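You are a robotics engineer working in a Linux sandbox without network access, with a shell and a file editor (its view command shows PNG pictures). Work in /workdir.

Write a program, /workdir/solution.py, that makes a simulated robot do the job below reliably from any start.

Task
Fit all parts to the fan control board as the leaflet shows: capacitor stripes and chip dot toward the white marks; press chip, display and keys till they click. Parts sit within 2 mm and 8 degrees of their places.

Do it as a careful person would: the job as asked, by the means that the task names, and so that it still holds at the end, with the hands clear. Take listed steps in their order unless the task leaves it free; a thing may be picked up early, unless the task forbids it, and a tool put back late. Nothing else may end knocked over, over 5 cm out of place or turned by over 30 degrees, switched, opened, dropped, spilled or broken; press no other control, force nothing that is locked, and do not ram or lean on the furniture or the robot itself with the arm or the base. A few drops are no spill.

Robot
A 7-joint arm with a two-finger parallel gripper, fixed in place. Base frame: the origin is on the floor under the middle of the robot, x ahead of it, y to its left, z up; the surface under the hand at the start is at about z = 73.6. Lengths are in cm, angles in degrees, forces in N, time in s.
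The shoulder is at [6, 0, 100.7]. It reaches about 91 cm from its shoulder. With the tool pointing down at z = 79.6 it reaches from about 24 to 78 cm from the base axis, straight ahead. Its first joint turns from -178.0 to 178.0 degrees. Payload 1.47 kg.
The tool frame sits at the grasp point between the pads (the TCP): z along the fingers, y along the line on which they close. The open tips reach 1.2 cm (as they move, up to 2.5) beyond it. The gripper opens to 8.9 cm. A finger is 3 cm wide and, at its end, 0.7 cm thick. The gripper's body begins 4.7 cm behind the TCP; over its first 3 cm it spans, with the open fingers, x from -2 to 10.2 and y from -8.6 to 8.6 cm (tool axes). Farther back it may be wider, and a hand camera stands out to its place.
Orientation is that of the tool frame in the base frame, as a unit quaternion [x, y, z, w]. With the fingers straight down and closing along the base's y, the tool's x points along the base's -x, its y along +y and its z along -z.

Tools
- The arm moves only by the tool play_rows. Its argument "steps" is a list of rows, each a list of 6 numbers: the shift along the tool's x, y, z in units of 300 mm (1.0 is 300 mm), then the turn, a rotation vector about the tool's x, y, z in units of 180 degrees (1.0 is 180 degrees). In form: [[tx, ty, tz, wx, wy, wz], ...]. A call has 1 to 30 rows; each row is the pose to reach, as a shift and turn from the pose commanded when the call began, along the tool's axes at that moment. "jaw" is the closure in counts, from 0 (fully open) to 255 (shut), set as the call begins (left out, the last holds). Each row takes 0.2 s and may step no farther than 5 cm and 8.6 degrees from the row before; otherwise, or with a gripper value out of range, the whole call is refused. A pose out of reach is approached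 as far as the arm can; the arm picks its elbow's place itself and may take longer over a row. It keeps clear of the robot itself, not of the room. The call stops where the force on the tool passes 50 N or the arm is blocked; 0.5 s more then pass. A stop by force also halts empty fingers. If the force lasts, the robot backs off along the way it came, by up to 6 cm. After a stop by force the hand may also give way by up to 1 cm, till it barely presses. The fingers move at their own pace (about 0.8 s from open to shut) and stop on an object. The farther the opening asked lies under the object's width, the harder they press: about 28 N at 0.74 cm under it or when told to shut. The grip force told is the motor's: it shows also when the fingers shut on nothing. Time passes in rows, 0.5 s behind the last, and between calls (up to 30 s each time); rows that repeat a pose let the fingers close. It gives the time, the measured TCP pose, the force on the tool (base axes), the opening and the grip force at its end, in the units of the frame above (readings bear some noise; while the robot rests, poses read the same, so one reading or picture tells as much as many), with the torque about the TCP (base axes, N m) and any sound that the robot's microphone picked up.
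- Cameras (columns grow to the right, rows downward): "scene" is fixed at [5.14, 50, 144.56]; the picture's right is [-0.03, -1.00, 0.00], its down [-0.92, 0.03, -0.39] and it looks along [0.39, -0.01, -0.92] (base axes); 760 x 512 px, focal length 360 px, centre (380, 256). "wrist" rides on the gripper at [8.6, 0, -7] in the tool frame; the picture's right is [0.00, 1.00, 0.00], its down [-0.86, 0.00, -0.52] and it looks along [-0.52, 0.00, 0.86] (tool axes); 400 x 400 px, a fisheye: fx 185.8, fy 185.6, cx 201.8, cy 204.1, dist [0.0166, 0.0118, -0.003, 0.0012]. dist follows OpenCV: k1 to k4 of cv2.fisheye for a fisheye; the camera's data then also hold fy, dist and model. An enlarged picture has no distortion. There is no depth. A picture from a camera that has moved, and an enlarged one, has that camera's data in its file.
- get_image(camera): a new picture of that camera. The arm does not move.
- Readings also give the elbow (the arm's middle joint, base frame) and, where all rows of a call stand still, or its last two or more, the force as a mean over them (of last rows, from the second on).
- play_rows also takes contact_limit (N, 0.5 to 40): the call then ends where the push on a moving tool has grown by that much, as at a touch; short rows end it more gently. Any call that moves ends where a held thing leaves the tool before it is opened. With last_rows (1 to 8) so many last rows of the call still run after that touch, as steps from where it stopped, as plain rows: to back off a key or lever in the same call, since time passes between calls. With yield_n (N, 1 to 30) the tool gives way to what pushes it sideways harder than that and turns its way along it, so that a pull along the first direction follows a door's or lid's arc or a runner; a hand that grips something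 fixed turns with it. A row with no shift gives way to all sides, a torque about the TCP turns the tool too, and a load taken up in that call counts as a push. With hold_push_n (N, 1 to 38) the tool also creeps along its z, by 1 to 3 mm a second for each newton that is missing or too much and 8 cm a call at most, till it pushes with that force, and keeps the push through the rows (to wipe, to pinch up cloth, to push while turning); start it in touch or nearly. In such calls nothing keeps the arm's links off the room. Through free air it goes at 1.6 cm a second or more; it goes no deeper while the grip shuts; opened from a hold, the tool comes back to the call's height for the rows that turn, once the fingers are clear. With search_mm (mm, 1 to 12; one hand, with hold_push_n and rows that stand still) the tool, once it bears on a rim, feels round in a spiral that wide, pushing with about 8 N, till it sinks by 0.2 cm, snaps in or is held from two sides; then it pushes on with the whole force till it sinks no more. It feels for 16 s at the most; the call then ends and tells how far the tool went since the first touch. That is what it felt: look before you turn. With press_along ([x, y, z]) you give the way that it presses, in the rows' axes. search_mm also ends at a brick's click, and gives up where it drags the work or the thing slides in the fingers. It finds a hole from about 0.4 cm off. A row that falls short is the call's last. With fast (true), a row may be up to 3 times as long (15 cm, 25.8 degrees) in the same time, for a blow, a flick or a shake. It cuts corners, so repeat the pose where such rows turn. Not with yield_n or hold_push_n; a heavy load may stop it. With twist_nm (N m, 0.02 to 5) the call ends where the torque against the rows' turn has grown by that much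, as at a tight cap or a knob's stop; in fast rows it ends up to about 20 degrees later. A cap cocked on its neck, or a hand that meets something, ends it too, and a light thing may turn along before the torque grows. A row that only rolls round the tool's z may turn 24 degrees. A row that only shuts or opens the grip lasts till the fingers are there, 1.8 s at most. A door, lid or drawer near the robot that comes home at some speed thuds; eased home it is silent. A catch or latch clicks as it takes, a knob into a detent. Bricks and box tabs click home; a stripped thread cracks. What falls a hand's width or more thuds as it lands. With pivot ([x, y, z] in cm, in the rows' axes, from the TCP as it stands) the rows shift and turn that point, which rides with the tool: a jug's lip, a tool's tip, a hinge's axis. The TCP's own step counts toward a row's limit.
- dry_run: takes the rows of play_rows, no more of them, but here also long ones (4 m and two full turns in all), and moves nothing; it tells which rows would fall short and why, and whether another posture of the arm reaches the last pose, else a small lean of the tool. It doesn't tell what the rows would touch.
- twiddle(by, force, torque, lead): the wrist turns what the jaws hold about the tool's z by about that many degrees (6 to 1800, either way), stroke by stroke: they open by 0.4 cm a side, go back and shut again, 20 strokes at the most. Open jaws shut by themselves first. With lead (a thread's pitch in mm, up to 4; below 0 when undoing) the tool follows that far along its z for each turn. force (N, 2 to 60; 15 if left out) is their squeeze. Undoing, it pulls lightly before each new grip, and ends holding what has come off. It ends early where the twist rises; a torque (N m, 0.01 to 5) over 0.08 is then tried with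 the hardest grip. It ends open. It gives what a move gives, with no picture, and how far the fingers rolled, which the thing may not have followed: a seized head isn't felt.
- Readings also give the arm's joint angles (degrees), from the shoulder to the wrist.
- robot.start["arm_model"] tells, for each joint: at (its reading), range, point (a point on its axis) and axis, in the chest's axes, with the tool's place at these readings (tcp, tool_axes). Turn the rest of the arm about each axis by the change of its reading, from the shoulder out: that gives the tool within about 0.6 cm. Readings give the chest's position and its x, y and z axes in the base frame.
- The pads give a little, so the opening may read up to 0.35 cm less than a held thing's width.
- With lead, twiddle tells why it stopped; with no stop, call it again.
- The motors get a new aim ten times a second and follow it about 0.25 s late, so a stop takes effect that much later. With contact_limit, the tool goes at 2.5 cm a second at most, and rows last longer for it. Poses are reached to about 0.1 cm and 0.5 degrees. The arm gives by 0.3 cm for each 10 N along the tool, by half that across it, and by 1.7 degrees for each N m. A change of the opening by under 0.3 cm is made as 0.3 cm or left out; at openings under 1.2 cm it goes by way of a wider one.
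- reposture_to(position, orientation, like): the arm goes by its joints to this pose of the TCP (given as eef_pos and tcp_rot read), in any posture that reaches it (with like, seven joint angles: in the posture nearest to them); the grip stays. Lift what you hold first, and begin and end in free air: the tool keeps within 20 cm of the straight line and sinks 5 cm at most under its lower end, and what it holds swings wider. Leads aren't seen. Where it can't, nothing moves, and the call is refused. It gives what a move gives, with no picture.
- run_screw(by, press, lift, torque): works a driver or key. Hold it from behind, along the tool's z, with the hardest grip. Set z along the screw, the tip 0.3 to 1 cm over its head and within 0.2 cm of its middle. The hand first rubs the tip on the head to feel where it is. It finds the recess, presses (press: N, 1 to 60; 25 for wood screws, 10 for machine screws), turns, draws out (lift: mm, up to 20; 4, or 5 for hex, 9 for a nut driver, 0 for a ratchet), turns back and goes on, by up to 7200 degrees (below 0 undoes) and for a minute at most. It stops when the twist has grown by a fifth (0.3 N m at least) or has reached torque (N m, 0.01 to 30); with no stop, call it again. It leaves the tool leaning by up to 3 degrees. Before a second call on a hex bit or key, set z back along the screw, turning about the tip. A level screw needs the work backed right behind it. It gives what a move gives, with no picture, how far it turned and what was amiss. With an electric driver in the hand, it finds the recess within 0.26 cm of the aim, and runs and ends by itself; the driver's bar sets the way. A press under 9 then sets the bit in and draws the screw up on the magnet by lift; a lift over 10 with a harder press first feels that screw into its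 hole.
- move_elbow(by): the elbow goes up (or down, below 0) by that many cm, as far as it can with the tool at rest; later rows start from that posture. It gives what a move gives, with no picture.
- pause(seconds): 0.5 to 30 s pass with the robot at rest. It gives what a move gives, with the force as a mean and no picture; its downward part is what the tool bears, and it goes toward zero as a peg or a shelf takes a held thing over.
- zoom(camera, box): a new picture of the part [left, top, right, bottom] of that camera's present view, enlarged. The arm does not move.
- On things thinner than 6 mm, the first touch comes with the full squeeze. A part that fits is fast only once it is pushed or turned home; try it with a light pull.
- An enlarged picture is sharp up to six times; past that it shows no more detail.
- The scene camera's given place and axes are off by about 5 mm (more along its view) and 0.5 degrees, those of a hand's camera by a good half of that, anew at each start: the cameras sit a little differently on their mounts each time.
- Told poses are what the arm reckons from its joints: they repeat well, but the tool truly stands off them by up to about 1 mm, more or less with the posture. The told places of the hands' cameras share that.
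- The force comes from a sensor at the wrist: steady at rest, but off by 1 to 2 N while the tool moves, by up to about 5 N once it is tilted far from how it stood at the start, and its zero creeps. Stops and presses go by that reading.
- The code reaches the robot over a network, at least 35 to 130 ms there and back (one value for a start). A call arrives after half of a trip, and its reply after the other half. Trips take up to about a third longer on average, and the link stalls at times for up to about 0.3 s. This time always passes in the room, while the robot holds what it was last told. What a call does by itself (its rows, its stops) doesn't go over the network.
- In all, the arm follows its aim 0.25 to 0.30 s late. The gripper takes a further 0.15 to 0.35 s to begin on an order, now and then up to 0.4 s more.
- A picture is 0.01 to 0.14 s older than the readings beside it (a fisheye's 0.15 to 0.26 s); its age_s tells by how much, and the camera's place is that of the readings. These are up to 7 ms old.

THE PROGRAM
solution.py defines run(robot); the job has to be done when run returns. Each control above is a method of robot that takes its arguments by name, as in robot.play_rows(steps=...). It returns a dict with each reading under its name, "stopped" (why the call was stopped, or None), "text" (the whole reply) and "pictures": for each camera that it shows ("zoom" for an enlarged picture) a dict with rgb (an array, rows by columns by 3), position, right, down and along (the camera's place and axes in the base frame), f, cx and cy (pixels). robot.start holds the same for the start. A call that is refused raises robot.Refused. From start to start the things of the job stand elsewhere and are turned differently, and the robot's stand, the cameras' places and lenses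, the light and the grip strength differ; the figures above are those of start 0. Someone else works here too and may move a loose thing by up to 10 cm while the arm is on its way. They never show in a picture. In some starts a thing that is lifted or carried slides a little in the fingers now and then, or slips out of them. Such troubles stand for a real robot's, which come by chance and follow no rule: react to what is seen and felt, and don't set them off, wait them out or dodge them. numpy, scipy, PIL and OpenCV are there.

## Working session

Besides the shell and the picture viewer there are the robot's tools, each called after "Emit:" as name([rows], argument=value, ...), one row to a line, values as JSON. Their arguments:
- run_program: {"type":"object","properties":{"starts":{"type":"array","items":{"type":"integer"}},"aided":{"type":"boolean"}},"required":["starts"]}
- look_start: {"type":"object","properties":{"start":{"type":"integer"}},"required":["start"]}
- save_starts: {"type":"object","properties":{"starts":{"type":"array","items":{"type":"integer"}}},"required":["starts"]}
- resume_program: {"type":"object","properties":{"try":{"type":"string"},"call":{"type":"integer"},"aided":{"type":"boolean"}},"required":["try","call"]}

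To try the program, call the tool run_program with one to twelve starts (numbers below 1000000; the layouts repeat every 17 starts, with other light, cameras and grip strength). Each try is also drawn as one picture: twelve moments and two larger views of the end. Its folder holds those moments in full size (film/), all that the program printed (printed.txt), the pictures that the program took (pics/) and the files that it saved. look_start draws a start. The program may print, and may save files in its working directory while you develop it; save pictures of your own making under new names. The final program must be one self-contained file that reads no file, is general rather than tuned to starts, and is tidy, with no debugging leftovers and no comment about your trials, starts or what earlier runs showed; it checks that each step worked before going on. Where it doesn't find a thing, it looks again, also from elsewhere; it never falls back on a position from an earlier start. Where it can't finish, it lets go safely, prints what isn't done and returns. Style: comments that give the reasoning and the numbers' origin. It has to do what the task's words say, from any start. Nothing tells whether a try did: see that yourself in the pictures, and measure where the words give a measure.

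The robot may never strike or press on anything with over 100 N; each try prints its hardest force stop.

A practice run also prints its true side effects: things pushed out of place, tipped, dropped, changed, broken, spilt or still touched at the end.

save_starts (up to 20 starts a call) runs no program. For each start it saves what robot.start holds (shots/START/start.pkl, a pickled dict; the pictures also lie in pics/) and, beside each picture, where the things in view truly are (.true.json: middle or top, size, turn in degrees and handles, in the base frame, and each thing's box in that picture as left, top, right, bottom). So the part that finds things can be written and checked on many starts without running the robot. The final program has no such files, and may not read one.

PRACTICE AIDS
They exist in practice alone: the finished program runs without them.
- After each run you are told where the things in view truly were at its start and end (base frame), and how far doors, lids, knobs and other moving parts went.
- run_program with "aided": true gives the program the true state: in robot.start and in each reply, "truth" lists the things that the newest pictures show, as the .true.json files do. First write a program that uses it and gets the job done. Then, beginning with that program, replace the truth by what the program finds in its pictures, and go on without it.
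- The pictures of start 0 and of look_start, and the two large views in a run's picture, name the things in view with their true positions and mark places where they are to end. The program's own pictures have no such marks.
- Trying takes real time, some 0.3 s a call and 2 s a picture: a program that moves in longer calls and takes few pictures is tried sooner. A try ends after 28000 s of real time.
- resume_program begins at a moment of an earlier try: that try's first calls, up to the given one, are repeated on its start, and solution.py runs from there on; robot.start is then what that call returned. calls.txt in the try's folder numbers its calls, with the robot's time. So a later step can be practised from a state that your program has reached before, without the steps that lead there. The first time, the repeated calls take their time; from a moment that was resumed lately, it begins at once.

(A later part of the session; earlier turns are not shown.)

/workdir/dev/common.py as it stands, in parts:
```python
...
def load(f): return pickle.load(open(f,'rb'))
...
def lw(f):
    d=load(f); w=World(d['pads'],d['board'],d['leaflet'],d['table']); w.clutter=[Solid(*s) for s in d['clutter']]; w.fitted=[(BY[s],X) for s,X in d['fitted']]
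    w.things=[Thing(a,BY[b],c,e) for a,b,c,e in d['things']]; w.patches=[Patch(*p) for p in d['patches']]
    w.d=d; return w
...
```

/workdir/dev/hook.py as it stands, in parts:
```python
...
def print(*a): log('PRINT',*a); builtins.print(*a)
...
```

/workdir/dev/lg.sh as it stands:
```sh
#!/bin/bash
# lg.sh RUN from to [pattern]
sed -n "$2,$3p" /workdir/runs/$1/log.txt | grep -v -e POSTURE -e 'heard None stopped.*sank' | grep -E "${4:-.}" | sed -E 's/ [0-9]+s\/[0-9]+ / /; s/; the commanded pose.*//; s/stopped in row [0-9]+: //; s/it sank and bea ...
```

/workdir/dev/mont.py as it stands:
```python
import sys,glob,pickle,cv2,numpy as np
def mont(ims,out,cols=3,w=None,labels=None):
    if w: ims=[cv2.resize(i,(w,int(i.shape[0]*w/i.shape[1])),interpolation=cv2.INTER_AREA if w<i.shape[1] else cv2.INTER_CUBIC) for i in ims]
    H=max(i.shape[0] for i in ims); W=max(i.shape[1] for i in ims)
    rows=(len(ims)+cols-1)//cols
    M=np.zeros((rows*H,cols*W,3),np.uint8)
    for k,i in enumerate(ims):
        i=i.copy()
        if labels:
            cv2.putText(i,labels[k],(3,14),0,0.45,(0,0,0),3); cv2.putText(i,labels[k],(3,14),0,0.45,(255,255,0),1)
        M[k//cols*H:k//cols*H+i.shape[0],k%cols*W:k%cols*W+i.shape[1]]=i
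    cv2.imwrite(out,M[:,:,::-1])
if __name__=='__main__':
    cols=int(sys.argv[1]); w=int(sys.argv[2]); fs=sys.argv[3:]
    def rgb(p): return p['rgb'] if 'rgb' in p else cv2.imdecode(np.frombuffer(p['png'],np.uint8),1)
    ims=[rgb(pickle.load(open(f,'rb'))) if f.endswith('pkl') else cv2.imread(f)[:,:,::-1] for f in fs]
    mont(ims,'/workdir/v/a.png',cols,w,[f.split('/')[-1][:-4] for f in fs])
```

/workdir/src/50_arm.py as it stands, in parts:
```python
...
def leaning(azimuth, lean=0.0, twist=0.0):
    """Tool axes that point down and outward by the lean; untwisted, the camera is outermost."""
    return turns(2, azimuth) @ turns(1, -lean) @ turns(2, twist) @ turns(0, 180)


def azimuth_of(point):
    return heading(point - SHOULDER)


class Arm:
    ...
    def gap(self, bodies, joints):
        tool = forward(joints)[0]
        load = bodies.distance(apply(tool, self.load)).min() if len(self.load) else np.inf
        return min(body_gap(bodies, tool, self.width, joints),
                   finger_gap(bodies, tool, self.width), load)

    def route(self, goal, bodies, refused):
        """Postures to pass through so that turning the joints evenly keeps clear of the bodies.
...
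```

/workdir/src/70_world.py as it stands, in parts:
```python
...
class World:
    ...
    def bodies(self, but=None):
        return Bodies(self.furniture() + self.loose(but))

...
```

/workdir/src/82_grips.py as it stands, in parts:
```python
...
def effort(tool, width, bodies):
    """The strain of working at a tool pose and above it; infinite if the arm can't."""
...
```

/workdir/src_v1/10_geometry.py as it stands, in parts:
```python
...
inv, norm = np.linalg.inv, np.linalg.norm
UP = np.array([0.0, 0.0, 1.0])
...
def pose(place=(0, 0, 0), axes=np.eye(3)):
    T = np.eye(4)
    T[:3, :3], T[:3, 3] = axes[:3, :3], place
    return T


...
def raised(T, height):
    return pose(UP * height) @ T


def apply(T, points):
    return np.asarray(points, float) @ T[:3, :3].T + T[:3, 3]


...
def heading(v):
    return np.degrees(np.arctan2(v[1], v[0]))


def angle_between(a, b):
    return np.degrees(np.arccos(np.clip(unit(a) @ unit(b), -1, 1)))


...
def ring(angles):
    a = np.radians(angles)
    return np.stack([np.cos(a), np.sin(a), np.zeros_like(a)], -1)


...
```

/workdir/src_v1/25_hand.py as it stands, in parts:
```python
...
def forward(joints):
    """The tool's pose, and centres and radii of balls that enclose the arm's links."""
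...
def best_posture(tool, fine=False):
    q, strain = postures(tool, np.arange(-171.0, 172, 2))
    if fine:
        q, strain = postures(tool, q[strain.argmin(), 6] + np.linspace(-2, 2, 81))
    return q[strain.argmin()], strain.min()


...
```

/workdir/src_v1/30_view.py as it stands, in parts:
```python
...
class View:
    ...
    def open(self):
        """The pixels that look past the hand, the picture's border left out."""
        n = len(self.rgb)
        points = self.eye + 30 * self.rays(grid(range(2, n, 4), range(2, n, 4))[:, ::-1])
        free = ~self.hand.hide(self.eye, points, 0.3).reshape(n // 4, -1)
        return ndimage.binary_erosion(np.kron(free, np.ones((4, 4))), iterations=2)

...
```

```bash
cd /workdir; dev/lg.sh 019_start9 420 800 '=====|plan|touch|search|PRINT|snap|survey| id '; grep REFUSED runs/019_start9/log.txt | sed -n '1,4p;40,42p' | cut -c1-420; grep -B5 'buzzer: stopped on the way' runs/019_start9/log.txt | cut -c1-150
```

```text
[1605 v492] search [-.13 -.13 .04] [-.08 -.4 7.82] SANK
[1610 v493] PRINT relay: no free way leads there
[1611 v493] plan r48 t17 -> seat c1.2 w1.6 lean27/10 tip[-. . .6] y[-. -1. -.]
[1629 v497] PRINT relay: stopped on the way down (the force on the tool changed by as much as was asked
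[1648 v501] id [498, 499, 500] [46.56 24.78 74.53] .75 relay True T[-.01 -.03 -.02] tilt 0/0 yaw 0
[1648 v501] plan r48 t0 -> seat c1.1 w1.6 lean10/10 tip[-. . .6] y[-. -1. -.]
[1666 v505] PRINT relay: stopped on the way down (the force on the tool changed by as much as was asked
[1685 v509] id [506, 507, 508] [46.5 25.03 74.53] .75 relay True T[-.04 -.09 -.01] tilt 0/0 yaw 1
[1685 v509] plan r48 t0 -> seat c1.0 w1.6 lean10/10 tip[-. . .6] y[-. -1. -.]
[1703 v513] PRINT relay: stopped on the way down (the force on the tool changed by as much as was asked
[1713 v514] ===== relay (-3.3, 0, 0)
[1722 v517] id [514, 515, 516] [46.54 24.97 74.53] .75 relay True T[-.02 -.1 -.01] tilt 0/0 yaw 1
[1722 v517] plan r48 t0 -> seat c.9 w1.6 lean5/5 tip[-. . .6] y[-. -1. -.]
[1744 v522] touch [-.01 .05 .39] [.6 -.5 -.3] 
[1745 v522] search [-.09 -.27 .32] [-.53 .77 7.79] SANK
[1758 v526] touch [.02 .01 .35] [.3 -.5 -.1] 
[1759 v526] search [-.02 -.05 .18] [.4 -1.45 8.09] SANK
[1782 v529] ===== purple capacitor (7.1, 0, 0)
[1782 v529] plan r47 t0 -> seat c1.1 w1.2 lean5/5 tip[. -. .4] y[.5 .87 .]
[1804 v534] touch [.05 . -.06] [.11 -.59 1.46] 
[1805 v534] search [-. -.42 -.07] [-.95 -.73 8.] SANK
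[1828 v537] ===== purple capacitor (10.2, 0, 0)
[1828 v537] plan r50 t0 -> seat c1.1 w1.2 lean5/5 tip[-.1 -. .4] y[.26 -.97 -.]
[1850 v542] touch [-.06 -.04 -.09] [.03 -.7 -.3] 
[1851 v542] search [-.37 -.34 -.09] [.06 -.79 7.56] SANK
[1874 v545] ===== brown capacitor (.3, -.2, 0)
[1874 v545] plan r45 t93 -> seat c4.0 w1.6 lean63/30 tip[. -.6 1.2] y[-1. -.03 -.]
[1900 v550] touch [-.03 . .] [-.1 -.5 -.3] 
[1901 v550] search [-.09 .51 -.1] [-.16 -2.29 7.47] SANK
[1923 v553] ===== brown capacitor (3.8, -.2, 0)
[1923 v553] plan r45 t0 -> seat c1.0 w1.6 lean0/0 tip[-. . .4] y[. -1. -.]
[1945 v558] touch [-.03 -.01 .36] [. -.1 -.6] 
[1946 v558] search [-.21 -.24 -.1] [-.42 -.44 8.] SANK
[1969 v561] ===== choke (-2.7, 3.6, 0)
[1969 v561] plan r51 t90 -> t90 [34.69 46.39 73.87] c1.4 w1.5 lean0/0 tip[.4 .3 1.6] y[.66 -.75 .]
[2000 v567] id [564, 565, 566] [33.87 46.87 73.13] .52 choke True T[.03 -.03 -.03] tilt 90/90 yaw 2
[2000 v567] plan r55 t90 -> seat c4.8 w1.5 lean60/30 tip[-.7 -.3 1.] y[-.47 .88 -.]
[2023 v572] touch [-.02 -.05 .47] [.1 . -.7] 
[2024 v572] search [.33 .25 -.07] [.82 1.25 7.09] SANK
[2046 v575] ===== yellow capacitor (-6.3, 3.6, 0)
[2046 v575] plan r60 t90 -> seat c3.2 w2.6 lean55/35 tip[. .8 1.] y[1. -. .]
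[2069 v580] touch [-.01 -.05 .11] [-.1 -.1 -1.2] 
[2070 v580] search [.27 -1.35 .05] [-1.31 4.05 6.59] None
[2092 v583] ===== grey capacitor (10.2, 3.6, 0)
[2092 v583] plan r57 t90 -> t90 [65.06 -28.71 73.83] c.7 w3.2 lean5/5 tip[-. -.2 1.2] y[1. -. .]
[2123 v589] id [586, 587, 588] [63.88 -28.5 73.13] .71 grey capacitor True T[-.09 -.02 -.04] tilt 90/90 yaw -180
[2123 v589] plan r65 t90 -> seat c2.7 w3.2 lean55/35 tip[. .7 1.1] y[1. -. .]
[2146 v591] PRINT grey capacitor: the robot finds no way there
[2164 v595] id [592, 593, 594] [63.92 -28.63 73.13] .71 grey capacitor True T[-.1 -.07 -.04] tilt 90/90 yaw 180
[2164 v595] plan r65 t90 -> seat c2.7 w3.2 lean55/35 tip[. .7 1.1] y[1. -. .]
[2187 v597] PRINT grey capacitor: the robot finds no way there
[2205 v601] id [598, 599, 600] [63.9 -28.6 73.13] .71 grey capacitor True T[-.13 -.04 -.02] tilt 90/90 yaw 180
[2205 v601] plan r64 t90 -> seat c2.8 w3.2 lean55/35 tip[. .7 1.1] y[1. -. .]
[2228 v603] PRINT grey capacitor: the robot finds no way there
[2246 v607] id [604, 605, 606] [63.78 -28.6 73.13] .7 grey capacitor True T[-.08 .04 -.02] tilt 90/90 yaw -180
[2246 v607] plan r64 t90 -> seat c2.8 w3.2 lean55/35 tip[. .7 1.1] y[1. -. .]
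[2269 v609] PRINT grey capacitor: the robot finds no way there
[2278 v610] ===== cooler (5.8, 3.6, 0)
[2287 v613] id [610, 611, 612] [63.79 -28.67 73.13] .69 grey capacitor True T[-.06 -.03 -.05] tilt 90/90 yaw 180
[2287 v613] plan r51 t90 -> seat c3.5 w2.3 lean35/55 tip[-. .3 1.5] y[-1. -. -.]
[2321 v616] PRINT cooler: the robot finds no way there
[2341 v620] id [617, 618, 619] [40.93 -36.82 73.13] .41 cooler True T[-.09 -.01 .] tilt 90/96 yaw -176
[2350 v623] id [617, 618, 619, 620, 621, 622] [40.93 -36.82 73.13] .52 cooler True T[-.16 .02 -.09] tilt 90/90 yaw -179
[2350 v623] plan r51 t90 -> seat c3.4 w2.3 lean35/55 tip[-. .2 1.4] y[-1. -. -.]
[2385 v626] PRINT cooler: the robot finds no way there
[2405 v630] id [627, 628, 629] [40.97 -37.19 73.13] .41 cooler True T[-.06 .07 -.02] tilt 90/95 yaw -177
[2414 v633] id [627, 628, 629, 630, 631, 632] [40.97 -37.19 73.13] .6 cooler True T[-.06 .09 .02] tilt 90/90 yaw 179
[2414 v633] plan r51 t90 -> seat c3.5 w2.3 lean35/55 tip[-. .2 1.4] y[-1. -. -.]
[2449 v636] PRINT cooler: the robot finds no way there
[2469 v640] id [637, 638, 639] [40.88 -37.48 73.13] .41 display True T-
[2478 v643] id [637, 638, 639, 640, 641, 642] [40.88 -37.48 73.13] .53 cooler True T[-.03 .12 .06] tilt 90/90 yaw -180
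[2478 v643] plan r51 t90 -> seat c3.5 w2.3 lean35/55 tip[-. .3 1.5] y[-1. -. -.]
[2513 v646] PRINT cooler: the robot finds no way there
[2523 v647] ===== transformer (1.3, 3.6, 0)
[2533 v650] id [647, 648, 649] [40.88 -37.6 73.13] .45 cooler True T[-.02 . .01] tilt 90/95 yaw -177
[2542 v653] id [647, 648, 649, 650, 651, 652] [40.88 -37.6 73.13] .53 cooler True T[-.01 .07 .07] tilt 90/90 yaw 179
[2542 v653] plan r68 t0 -> seat c1.0 w3.2 lean0/0 tip[. . 1.] y[-1. -. -.]
[2566 v658] touch [.02 -.06 -.06] [-1.19 .53 .22] 
[2567 v658] search [-.12 -.2 -.17] [-.96 .4 5.84] None
[1889 2713s/3979 v547] REFUSED reposture_to it found no way there; nothing moved [-21.75 -39.04  -0.19 151.47  23.01  81.31  57.  ] [30.24  0.05 96.84]
[2138 3118s/5247 v591] REFUSED reposture_to it found no way there; nothing moved [ 27.08   8.43  -0.08 131.08 -36.48  61.77 -41.85] [45.16  7.86 84.48]
[2139 3118s/5248 v591] REFUSED reposture_to it found no way there; nothing moved [ 21.99   1.84   5.94 128.38 -33.85  69.83 -47.  ] [45.16  7.86 90.48]
[2140 3118s/5249 v591] REFUSED reposture_to it found no way there; nothing moved [ 35.84 -13.7   -4.03 134.5  -31.61  79.69 -49.  ] [39.28  6.68 96.48]
[2319 3346s/5554 v616] REFUSED reposture_to it found no way there; nothing moved [  46.7   -32.33  -26.52  155.18  152.21  -42.99 -142.75] [28.77  1.38 89.32]
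[2321 3348s/5557 v616] REFUSED reposture_to it found no way there; nothing moved [  46.7   -32.33  -26.52  155.18  152.21  -42.99 -142.75] [28.77  1.38 89.32]
[2368 3424s/5656 v626] REFUSED reposture_to it found no way there; nothing moved [ 42.05  -8.16 -12.86 141.99  54.91  18.26   4.62] [48.85 24.78 94.1 ]
[786 1160s/1653 v236]   plan r56 t31 -> seat c1.7 w1.7 lean21/10 tip[0.  0.  0.4] y[ 1. -0.  0.]
[790 1165s/1658 v237]   confirm [-0.11  0.03  0.  ] rate 0.7 T[ 0.1  -0.11  0.03] tilt 31/31 yaw 2
[799 1179s/1675 v238]   load [ 0.06  0.03 -0.  ] [ 0. -3.  0.] w 1.67 16.7 sup 0.74 T[ 0.17 -0.01 -0.01] tilt 31/34 yaw 2
[800 1181s/1678 v238] POSTURE [ 10.   -13.29   0.04 153.44 -17.88  44.94 120.65] [29.0, 9.4, 1.8, 126.4, 7.0, 45.1, 71.7]
[800 1181s/1678 v238]     reposture_to heard None stopped the held thing left the tool; the commanded pose is now the measured one
[800 1181s/1678 v238] PRINT buzzer: stopped on the way (the held thing left the tool; the commanded pose is now the measured one)
--
[1074 1566s/2147 v318]   plan r64 t3 -> seat c1.4 w1.7 lean2/5 tip[-0.   0.   0.3] y[0.97 0.26 0.  ]
[1079 1574s/2155 v319]   confirm [ 0.02  0.01 -0.  ] rate 0.65 T[-0.02 -0.02  0.51] tilt 180/3 yaw -64
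[1088 1588s/2169 v320]   load [ 0.07  0.06 -0.01] [-0.  0. -0.] w 1.67 16.3 sup 0.58 T[-0.11  0.    0.51] tilt 180/3 yaw -64
[1089 1589s/2171 v320] POSTURE [   0.12  -17.39   -0.07  157.69    7.05   40.2  -104.35] [44.9, 26.8, -2.0, 102.1, 2.6, 49.2, -60.9]
[1089 1589s/2171 v320]     reposture_to heard None stopped the held thing left the tool; the commanded pose is now the measured one
[1089 1589s/2171 v320] PRINT buzzer: stopped on the way (the held thing left the tool; the commanded pose is now the measured one)
```

```bash
cd /workdir; grep REFUSED runs/019_start9/log.txt | sed -n '1,9p;34,42p' | sed 's/REFUSED reposture_to it found no way there; nothing moved//; s/  */ /g' | cut -c1-220; sed -n '2134,2150p;2305,2325p' runs/019_start9/calls.txt | cut -c1-200; cd dev; python3 - <<'E'
from common import *
for n in (546,590,615): p=load(glob.glob(f'../runs/019_start9/{n}_*.pkl')[0]); print(n,p['q'],p['T'][:3,3])
E
```

```text
[1889 2713s/3979 v547] [-21.75 -39.04 -0.19 151.47 23.01 81.31 57. ] [30.24 0.05 96.84]
[2138 3118s/5247 v591] [ 27.08 8.43 -0.08 131.08 -36.48 61.77 -41.85] [45.16 7.86 84.48]
[2139 3118s/5248 v591] [ 21.99 1.84 5.94 128.38 -33.85 69.83 -47. ] [45.16 7.86 90.48]
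[2140 3118s/5249 v591] [ 35.84 -13.7 -4.03 134.5 -31.61 79.69 -49. ] [39.28 6.68 96.48]
[2142 3120s/5252 v591] [ 27.08 8.43 -0.08 131.08 -36.48 61.77 -41.85] [45.16 7.86 84.48]
[2143 3120s/5253 v591] [ 21.99 1.84 5.94 128.38 -33.85 69.83 -47. ] [45.16 7.86 90.48]
[2144 3120s/5254 v591] [ 35.84 -13.7 -4.03 134.5 -31.61 79.69 -49. ] [39.28 6.68 96.48]
[2145 3120s/5255 v591] [ 27.08 -20. 0. 120. 0. 80. -41.85] [ 39.47 17.11 107.06]
[2146 3120s/5256 v591] [-49.9 -5.6 2.2 123.8 -39.75 25.7 7.03] [ 42.75 -44.02 106.37]
[2304 3330s/5528 v616] [ 42.15 -8.21 -12.81 142.09 54.76 18.26 4.53] [48.73 24.86 94.05]
[2308 3337s/5538 v616] [ 46.7 -32.33 -26.52 155.18 152.21 -42.99 -142.75] [28.77 1.38 89.32]
[2310 3338s/5541 v616] [ 46.7 -32.33 -26.52 155.18 152.21 -42.99 -142.75] [28.77 1.38 89.32]
[2312 3340s/5543 v616] [ 35.2 -26.31 -12.56 143.19 95.31 -1.84 -60.92] [ 52.88 10.86 107.71]
[2314 3341s/5545 v616] [ 34.25 -26.81 -12.36 139.09 92.96 2.36 -57.92] [ 54.25 12.24 112.48]
[2316 3342s/5548 v616] [ 35.35 -26.36 -13.71 134.09 90.66 6.26 -55.02] [ 55.53 13.82 117.28]
[2319 3346s/5554 v616] [ 46.7 -32.33 -26.52 155.18 152.21 -42.99 -142.75] [28.77 1.38 89.32]
[2321 3348s/5557 v616] [ 46.7 -32.33 -26.52 155.18 152.21 -42.99 -142.75] [28.77 1.38 89.32]
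[2368 3424s/5656 v626] [ 42.05 -8.16 -12.86 141.99 54.91 18.26 4.62] [48.85 24.78 94.1 ]
2134 3116.3 s pause
2135 3116.4 s zoom
2136 3117.9 s reposture_to
2137 3120.0 s reposture_to
2138 3122.4 s pause
2139 3124.2 s reposture_to
2140 3125.5 s pause
2141 3125.6 s zoom
2142 3128.5 s play_rows
2143 3131.2 s play_rows
2144 3132.4 s play_rows
2145 3134.1 s play_rows
2146 3135.9 s play_rows
2147 3138.7 s reposture_to
2148 3140.0 s pause
2149 3140.1 s zoom
2150 3141.8 s reposture_to
2305 3388.6 s pause
2306 3388.7 s zoom
2307 3391.8 s reposture_to
2308 3393.1 s pause
2309 3393.2 s zoom
2310 3398.8 s play_rows
2311 3401.7 s reposture_to
2312 3403.9 s reposture_to
2313 3405.2 s pause
2314 3405.3 s zoom
2315 3406.6 s play_rows
2316 3408.7 s play_rows
2317 3410.6 s play_rows
2318 3412.2 s play_rows
2319 3414.4 s play_rows
2320 3415.8 s play_rows
2321 3417.3 s play_rows
2322 3418.6 s pause
2323 3418.7 s zoom
2324 3423.2 s reposture_to
2325 3424.5 s pause
546 [-69.1  39.6  -1.2 160.3 -22.8 -81.8  -7.9] [ 29.35 -35.97  80.7 ]
590 [-40.   41.1   1.1 122.  -37.1 -40.8  11.9] [ 61.98 -28.3   80.88]
615 [ 37.6  15.9   0.9 129.  -42.7  79.5 151.8] [40.82  7.95 84.33]
```

```bash
cd /workdir/dev; cat > k1.py <<'E'
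from common import *
def m(a,b):
    T=np.array([forward(q)[0] for q in np.linspace(a,b,21)]); P=T[:,:3,3]
    print('dev',norm(P-np.linspace(P[0],P[-1],21),axis=1).max().round(1),'sink',(min(P[0,2],P[-1,2])-P[:,2].min()).round(1),'lean',angle_between(T[::4,:3,2],-UP).round(),'tilt',angle_between(T[::4,2,:3],T[0,2,:3]).round(),'rmin',norm(P[:,:2]-[6,0],axis=1).min().round())
a=[-40,41.1,1.1,122,-37.1,-40.8,11.9]
for b in ([27.08,8.43,-0.08,131.08,-36.48,61.77,-41.85],[21.99,1.84,5.94,128.38,-33.85,69.83,-47.],[35.84,-13.7,-4.03,134.5,-31.61,79.69,-49.],[-40,-20,0,120,0,80,12]): m(a,b)
m([-69.1,39.6,-1.2,160.3,-22.8,-81.8,-7.9],[-21.75,-39.04,-0.19,151.47,23.01,81.31,57.])
T=forward(a)[0]
for w in (6*UP,12*UP-6*ring(azimuth_of(T[:3,3]))): q=best_posture(pose(w)@T)[0]; print(q); m(q,[27.08,8.43,-0.08,131.08,-36.48,61.77,-41.85]); m(q,[-49.9,-5.6,2.2,123.8,-39.75,25.7,7.03])
m([37.6,15.9,0.9,129.,-42.7,79.5,151.8],[42.15,-8.21,-12.81,142.09,54.76,18.26,4.53])
E
python3 k1.py; dev=1; ./lg.sh 019_start9 420 800 | grep -A22 -m1 'plan r51 t90 -> seat c3.5 w2.3' | cut -c1-130
```

```text
dev 10.8 sink 3.6 lean [55. 40. 26. 19. 23. 35.] tilt [ 0. 21. 41. 59. 76. 90.] rmin 40.0
dev 11.1 sink 1.2 lean [55. 40. 27. 20. 24. 35.] tilt [ 0. 21. 41. 60. 76. 90.] rmin 40.0
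dev 12.4 sink 0.0 lean [55. 40. 28. 23. 26. 35.] tilt [ 0. 23. 44. 63. 78. 90.] rmin 34.0
dev 12.6 sink 0.0 lean [55. 45. 35. 25. 13.  0.] tilt [ 0. 12. 22. 32. 43. 55.] rmin 38.0
dev 16.0 sink 1.3 lean [63. 47. 32. 17. 11. 26.] tilt [ 0. 17. 34. 51. 71. 89.] rmin 24.0
[-39.269  31.771  -1.329 123.    -46.469 -35.747  23.   ]
dev 10.0 sink 3.6 lean [55. 41. 29. 22. 25. 35.] tilt [ 0. 21. 41. 60. 77. 90.] rmin 40.0
dev 4.1 sink 0.0 lean [55. 51. 48. 46. 45. 44.] tilt [ 0.  9. 17. 25. 32. 38.] rmin 57.0
[-44.46   15.289   0.942 135.53  -54.642 -33.709  29.   ]
dev 9.0 sink 1.6 lean [55. 42. 31. 24. 26. 35.] tilt [ 0. 21. 42. 61. 77. 90.] rmin 40.0
dev 3.9 sink 0.0 lean [55. 52. 49. 47. 46. 44.] tilt [ 0. 10. 18. 26. 32. 38.] rmin 57.0
dev 11.3 sink 2.8 lean [55. 35. 16. 10. 25. 39.] tilt [ 0. 30. 53. 66. 66. 58.] rmin 34.0
[2287 v613] plan r51 t90 -> seat c3.5 w2.3 lean35/55 tip[-. .3 1.5] y[-1. -. -.]
[2291 v614] confirm [-.07 .16 .] rate .47 T[-.01 -.1 .07] tilt 90/90 yaw -179
[2300 v615] load [.03 -. .05] [. -. -.] w 2.31 16.1 sup .74 T[.04 -.14 -.01] tilt 90/91 yaw -180
[2303 v616] board False [. . .] .0
[2304 v616] REFUSED reposture_to it found no way there; nothing moved [42.15 -8.21 -12.81 142.09 54.76 18.26 4.53] [48.73 24.86 94
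[2308 v616] REFUSED reposture_to it found no way there; nothing moved [46.7 -32.33 -26.52 155.18 152.21 -42.99 -142.75] [28.77 1.3
[2310 v616] REFUSED reposture_to it found no way there; nothing moved [46.7 -32.33 -26.52 155.18 152.21 -42.99 -142.75] [28.77 1.3
[2312 v616] REFUSED reposture_to it found no way there; nothing moved [35.2 -26.31 -12.56 143.19 95.31 -1.84 -60.92] [52.88 10.86 
[2314 v616] REFUSED reposture_to it found no way there; nothing moved [34.25 -26.81 -12.36 139.09 92.96 2.36 -57.92] [54.25 12.24 
[2316 v616] REFUSED reposture_to it found no way there; nothing moved [35.35 -26.36 -13.71 134.09 90.66 6.26 -55.02] [55.53 13.82 
[2319 v616] REFUSED reposture_to it found no way there; nothing moved [46.7 -32.33 -26.52 155.18 152.21 -42.99 -142.75] [28.77 1.3
[2321 v616] REFUSED reposture_to it found no way there; nothing moved [46.7 -32.33 -26.52 155.18 152.21 -42.99 -142.75] [28.77 1.3
[2321 v616] PRINT cooler: the robot finds no way there
[2326 v617] load [. .03 -.02] [-. -. .] w 2.28 16.7 sup .75 T[.02 -.13 .03] tilt 90/90 yaw -180
[2341 v620] id [617, 618, 619] [40.93 -36.82 73.13] .41 cooler True T[-.09 -.01 .] tilt 90/96 yaw -176
[2350 v623] id [617, 618, 619, 620, 621, 622] [40.93 -36.82 73.13] .52 cooler True T[-.16 .02 -.09] tilt 90/90 yaw -179
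[2350 v623] plan r51 t90 -> seat c3.4 w2.3 lean35/55 tip[-. .2 1.4] y[-1. -. -.]
[2355 v624] confirm [-.01 -.05 -.02] rate .59 T[-.15 .07 -.07] tilt 90/90 yaw -180
[2364 v625] load [.14 -.02 -.05] [-. -. .] w 2.28 16.6 sup .74 T[-.04 -.07 -.05] tilt 90/91 yaw -180
[2367 v626] board False [. . .] .0
[2368 v626] REFUSED reposture_to it found no way there; nothing moved [42.05 -8.16 -12.86 141.99 54.91 18.26 4.62] [48.85 24.78 94
[2372 v626] REFUSED reposture_to it found no way there; nothing moved [46.7 -32.33 -26.52 155.18 152.21 -42.99 -142.75] [28.77 1.3
[2374 v626] REFUSED reposture_to it found no way there; nothing moved [46.7 -32.33 -26.52 155.18 152.21 -42.99 -142.75] [28.77 1.3
```

```bash
cd /workdir/dev; ./lg.sh 019_start9 420 800 | grep -A12 -E 'plan r45 t93|plan r55 t90|plan r60 t90' | cut -c1-110 | grep -v -E 'press|before|eased'; python3 - <<'E'
from common import *
exec(open('k1.py').read().split('a=[')[0])
q=lambda n:load(glob.glob(f'../runs/019_start9/{n}_*.pkl')[0])['q']
for n in (546,568,576,614): print(q(n),q(n+1)); m(q(n),q(n+1))
E
grep -n -B1 -A12 -m1 '2138 3118' ../runs/019_start9/log.txt | grep -v REFUSED | cut -c1-160
```

```text
[1874 v545] plan r45 t93 -> seat c4.0 w1.6 lean63/30 tip[. -.6 1.2] y[-1. -.03 -.]
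[1879 v546] confirm [-.11 -.05 -.] rate .62 T[-.01 .2 -.06] tilt 90/93 yaw -0
[1888 v547] load [.02 .02 -.02] [. -4. 1.] w 1.6 16.3 sup .69 T[.04 .1 -.1] tilt 89/89 yaw -1
[1889 v547] REFUSED reposture_to it found no way there; nothing moved [-21.75 -39.04 -.19 151.47 23.01 81.31 5
[1894 v548] board True [-.27 -.21 .] -.22
[1895 v549] load [.05 -.01 -.01] [-. -. .] w 1.6 17.0 sup .73 T[-.03 -.05 -.05] tilt 1/0 yaw -1
[1898 v550] load [. .02 -.02] [-. -. -.] w 1.6 16.8 sup .71 T[-.04 -.05 -.04] tilt 1/0 yaw -2
[1900 v550] touch [-.03 . .] [-.1 -.5 -.3] 
[1901 v550] search [-.09 .51 -.1] [-.16 -2.29 7.47] SANK
[1904 v551] load [.24 -.01 .04] [. 4. -.] w 1.6 16.6 sup .5 T[-.08 -.43 .16] tilt 11/4 yaw 1
[1909 v552] seat [-.08 -.09 -.06] 3.46 .66 T[-.16 -.02 -.08] tilt 0/0 yaw -1
--
[2000 v567] plan r55 t90 -> seat c4.8 w1.5 lean60/30 tip[-.7 -.3 1.] y[-.47 .88 -.]
[2005 v568] confirm [-.01 -.09 -.] rate .68 T[.04 .06 -.03] tilt 90/90 yaw 1
[2014 v569] load [-.01 .04 -.01] [-. 1. -.] w 1.5 16.1 sup .77 T[-.05 .06 -.01] tilt 90/91 yaw 2
[2017 v570] board True [-.05 -.06 -.] -.41
[2018 v571] load [. -.01 -.04] [. 1. -.] w 1.5 16.0 sup .7 T[.04 .02 -.01] tilt 1/1 yaw -5
[2021 v572] load [.11 .01 .01] [. -1. .] w 1.5 15.9 sup .69 T[.04 .04 .06] tilt 2/1 yaw -5
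[2023 v572] touch [-.02 -.05 .47] [.1 . -.7] 
[2024 v572] search [.33 .25 -.07] [.82 1.25 7.09] SANK
[2027 v573] load [-.01 -. .01] [-1. 5. .] w 1.5 16.0 sup .65 T[.18 .12 .] tilt 4/4 yaw -3
[2032 v574] seat [.07 .02 -.13] .62 .63 T[-.12 -.13 -.03] tilt 0/0 yaw -0
--
[2046 v575] plan r60 t90 -> seat c3.2 w2.6 lean55/35 tip[. .8 1.] y[1. -. .]
[2050 v576] confirm [-.06 -.13 .] rate .35 T[-. -.21 -.12] tilt 90/90 yaw -0
[2059 v577] load [-.11 .04 .01] [-1. 1. -1.] w 2.58 16.5 sup .81 T[-.15 .03 -.13] tilt 90/91 yaw 0
[2063 v578] board True [-.1 .06 .] .0
[2064 v579] load [.12 -.03 -.02] [-. 7. -.] w 2.58 16.4 sup .85 T[-.01 .01 .09] tilt 1/7 yaw 2
[2067 v580] load [.02 . -.] [. -. .] w 2.58 16.5 sup .84 T[.01 -. .05] tilt 8/0 yaw 1
[2069 v580] touch [-.01 -.05 .11] [-.1 -.1 -1.2] 
[2070 v580] search [.27 -1.35 .05] [-1.31 4.05 6.59] None
[2073 v581] load [-.17 -.02 .] [-2. 1. .] w 2.58 16.4 sup .46 T[-.07 .46 .08] tilt 23/3 yaw -1
[2078 v582] seat [-.03 -.02 -.32] 6.71 .28 T[.18 -.35 -.03] tilt 0/0 yaw -0
[-69.1  39.6  -1.2 160.3 -22.8 -81.8  -7.9] [-12.2 -13.7  -2.8 153.6  29.6  53.9  49.8]
dev 13.6 sink 4.5 lean [63. 47. 32. 16.  9. 26.] tilt [ 0. 17. 33. 50. 69. 89.] rmin 30.0
[ 82.1  44.8  -0.2  91.8 -54.   82.  140. ] [ 27.9   1.7 -10.5 136.4  -6.4  72.2  -9.7]
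dev 8.7 sink 0.0 lean [60. 54. 47. 41. 35. 31.] tilt [ 0. 27. 53. 74. 88. 91.] rmin 29.0
[ 68.8  38.7  -0.4 126.7  50.3 -44.6 -13.5] [ 43.  -14.8  -1.7 156.6 -29.7  66.3 -32.6]
dev 12.6 sink 1.7 lean [55. 40. 24.  7. 14. 36.] tilt [ 0. 15. 31. 48. 69. 91.] rmin 24.0
[-49.8  51.1  -0.5  66.9   6.9  96.5   9.4] [ 37.6  15.9   0.9 129.  -42.7  79.5 151.8]
dev 7.0 sink 0.0 lean [35. 37. 40. 45. 50. 55.] tilt [ 0. 25. 48. 67. 82. 90.] rmin 36.0
630-[2136 3116s/5244 v591]   load [-0.01  0.04  0.  ] [-1. -0.  0.] w 3.2 16.4 sup 0.77 T[-0.05  0.12 -0.01] tilt 90/90 yaw 180
634-[2141 3120s/5251 v591] POSTURE [-56.14   8.81  11.1  127.9  -79.19 -27.62  55.  ] [-49.9, 8.8, 4.4, 127.6, -79.5, -28.6, 55.9]
640-[2146 3120s/5256 v591] PRINT grey capacitor: the robot finds no way there
641-[2150 3126s/5263 v592]   load [ 0.01 -0.03  0.01] [-1. -0. -0.] w 3.2 17.0 sup 0.77 T[-0.08  0.17 -0.05] tilt 90/90 yaw -180
642-[2164 3147s/5291 v595]  id [592, 593, 594] [ 63.92 -28.63  73.13] 0.71 grey capacitor True T[-0.1  -0.07 -0.04] tilt 90/90 yaw 180
643-[2164 3147s/5291 v595]   plan r65 t90 -> seat c2.7 w3.2 lean55/35 tip[0.  0.7 1.1] y[ 1. -0.  0.]
```

```bash
cd /workdir/dev; cat > k2.py <<'E'
from common import *
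d='../runs/019_start9'
w=lw(d+'/p1611.pk'); p=load(glob.glob(d+'/492_*.pkl')[0]); b=w.bodies()
class A(Arm):
    def __init__(s): pass
a=A(); a.tool=raised(p['T'],5); a.joints=best_posture(a.tool)[0]; a.width=3.16; a.load=np.zeros((0,3))
top=apply(w.board,[-6.8,0,1.55]); print(a.joints,p['q'],a.gap(b,a.joints))
for yaw in range(0,360,90):
    T=pose(top+UP*2.44,leaning(heading(w.board[:,0])+yaw)); q=best_posture(raised(T,4),True)[0]; print(effort(T,-.7,b),q,a.gap(b,q))
    try: print(len(a.route(raised(T,4),b,[])))
    except Trouble as e: print(e)
E
python3 k2.py; grep -n -B4 -A2 'no free way' ../runs/019_start9/log.txt | cut -c1-170
```

```text
[  4.95  -27.459  -0.897 162.755   0.848  55.567   1.   ] [  5.1 -17.8  -0.9 165.8   1.1  42.9   0.7] 3.0
inf [  5.432 -39.858   0.001 172.661   0.001  47.196   2.3  ] -0.3529520034790039
no free way leads there
inf [  5.432 -39.858   0.001 172.661   0.001  47.196 -87.7  ] -0.3529520034790039
no free way leads there
inf [  19.563  -41.119  -17.499  172.307  -15.309   48.501 -166.65 ] -0.30011415481567383
1
inf [  5.432 -39.858   0.001 172.661   0.001  47.196  92.3  ] -0.3529520034790039
no free way leads there
387-[1493 2100s/2913 v467]    touch [-0.01  0.04  0.44] [ 0.5 -0.5 -0.3] 
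388-[1494 2117s/2954 v467]    search [-0.94 -0.1   0.11] [ 2.5  -0.33  6.99]  None
389-[1497 2120s/2961 v468]   load [0.08 0.06 0.02] [-0.  1.  0.] w 1.56 16.3 sup 0.66 T[ 0.01  0.05 -0.01] tilt 0/2 yaw -1
390-[1497 2120s/2961 v468]    eased [-1.32 -0.01  0.16] [ 4.77 -1.72 -3.14]
391:[1499 2124s/2967 v468] PRINT relay: no free way leads there
392-[1500 2125s/2968 v468]   plan r54 t0 -> seat c1.2 w1.6 lean15/15 tip[-0.   0.   0.8] y[-0. -1. -0.]
393-[1504 2131s/2975 v469]   confirm [-0.05  0.07  0.  ] rate 0.76 T[-0.09 -0.1   0.02] tilt 0/0 yaw -0
--
420-[1605 2278s/3187 v492]     play_rows heard None stopped stopped in row 6: it sank and bears again, or is held from two sides; the commanded pose is now the measured o
421-[1605 2278s/3187 v492]    search [-0.13 -0.13  0.04] [-0.08 -0.4   7.82]  stopped in row 6: it sank and bears again, or is held from two sides; the commanded pose is 
422-[1608 2281s/3194 v493]   load [0.02 0.01 0.02] [0. 0. 0.] w 1.56 16.3 sup 0.62 T[0.02 0.03 0.04] tilt 1/1 yaw -0
423-[1608 2281s/3194 v493]    eased [-0.17 -0.12  0.11] [ 1.45  0.09 -8.19]
424:[1610 2285s/3199 v493] PRINT relay: no free way leads there
425-[1611 2286s/3200 v493]   plan r48 t17 -> seat c1.2 w1.6 lean27/10 tip[-0.   0.   0.6] y[-0. -1. -0.]
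426-[1615 2291s/3205 v494]   confirm [ 0.01 -0.03  0.  ] rate 0.71 T[-0.06 -0.06  0.01] tilt 18/17 yaw 0
```

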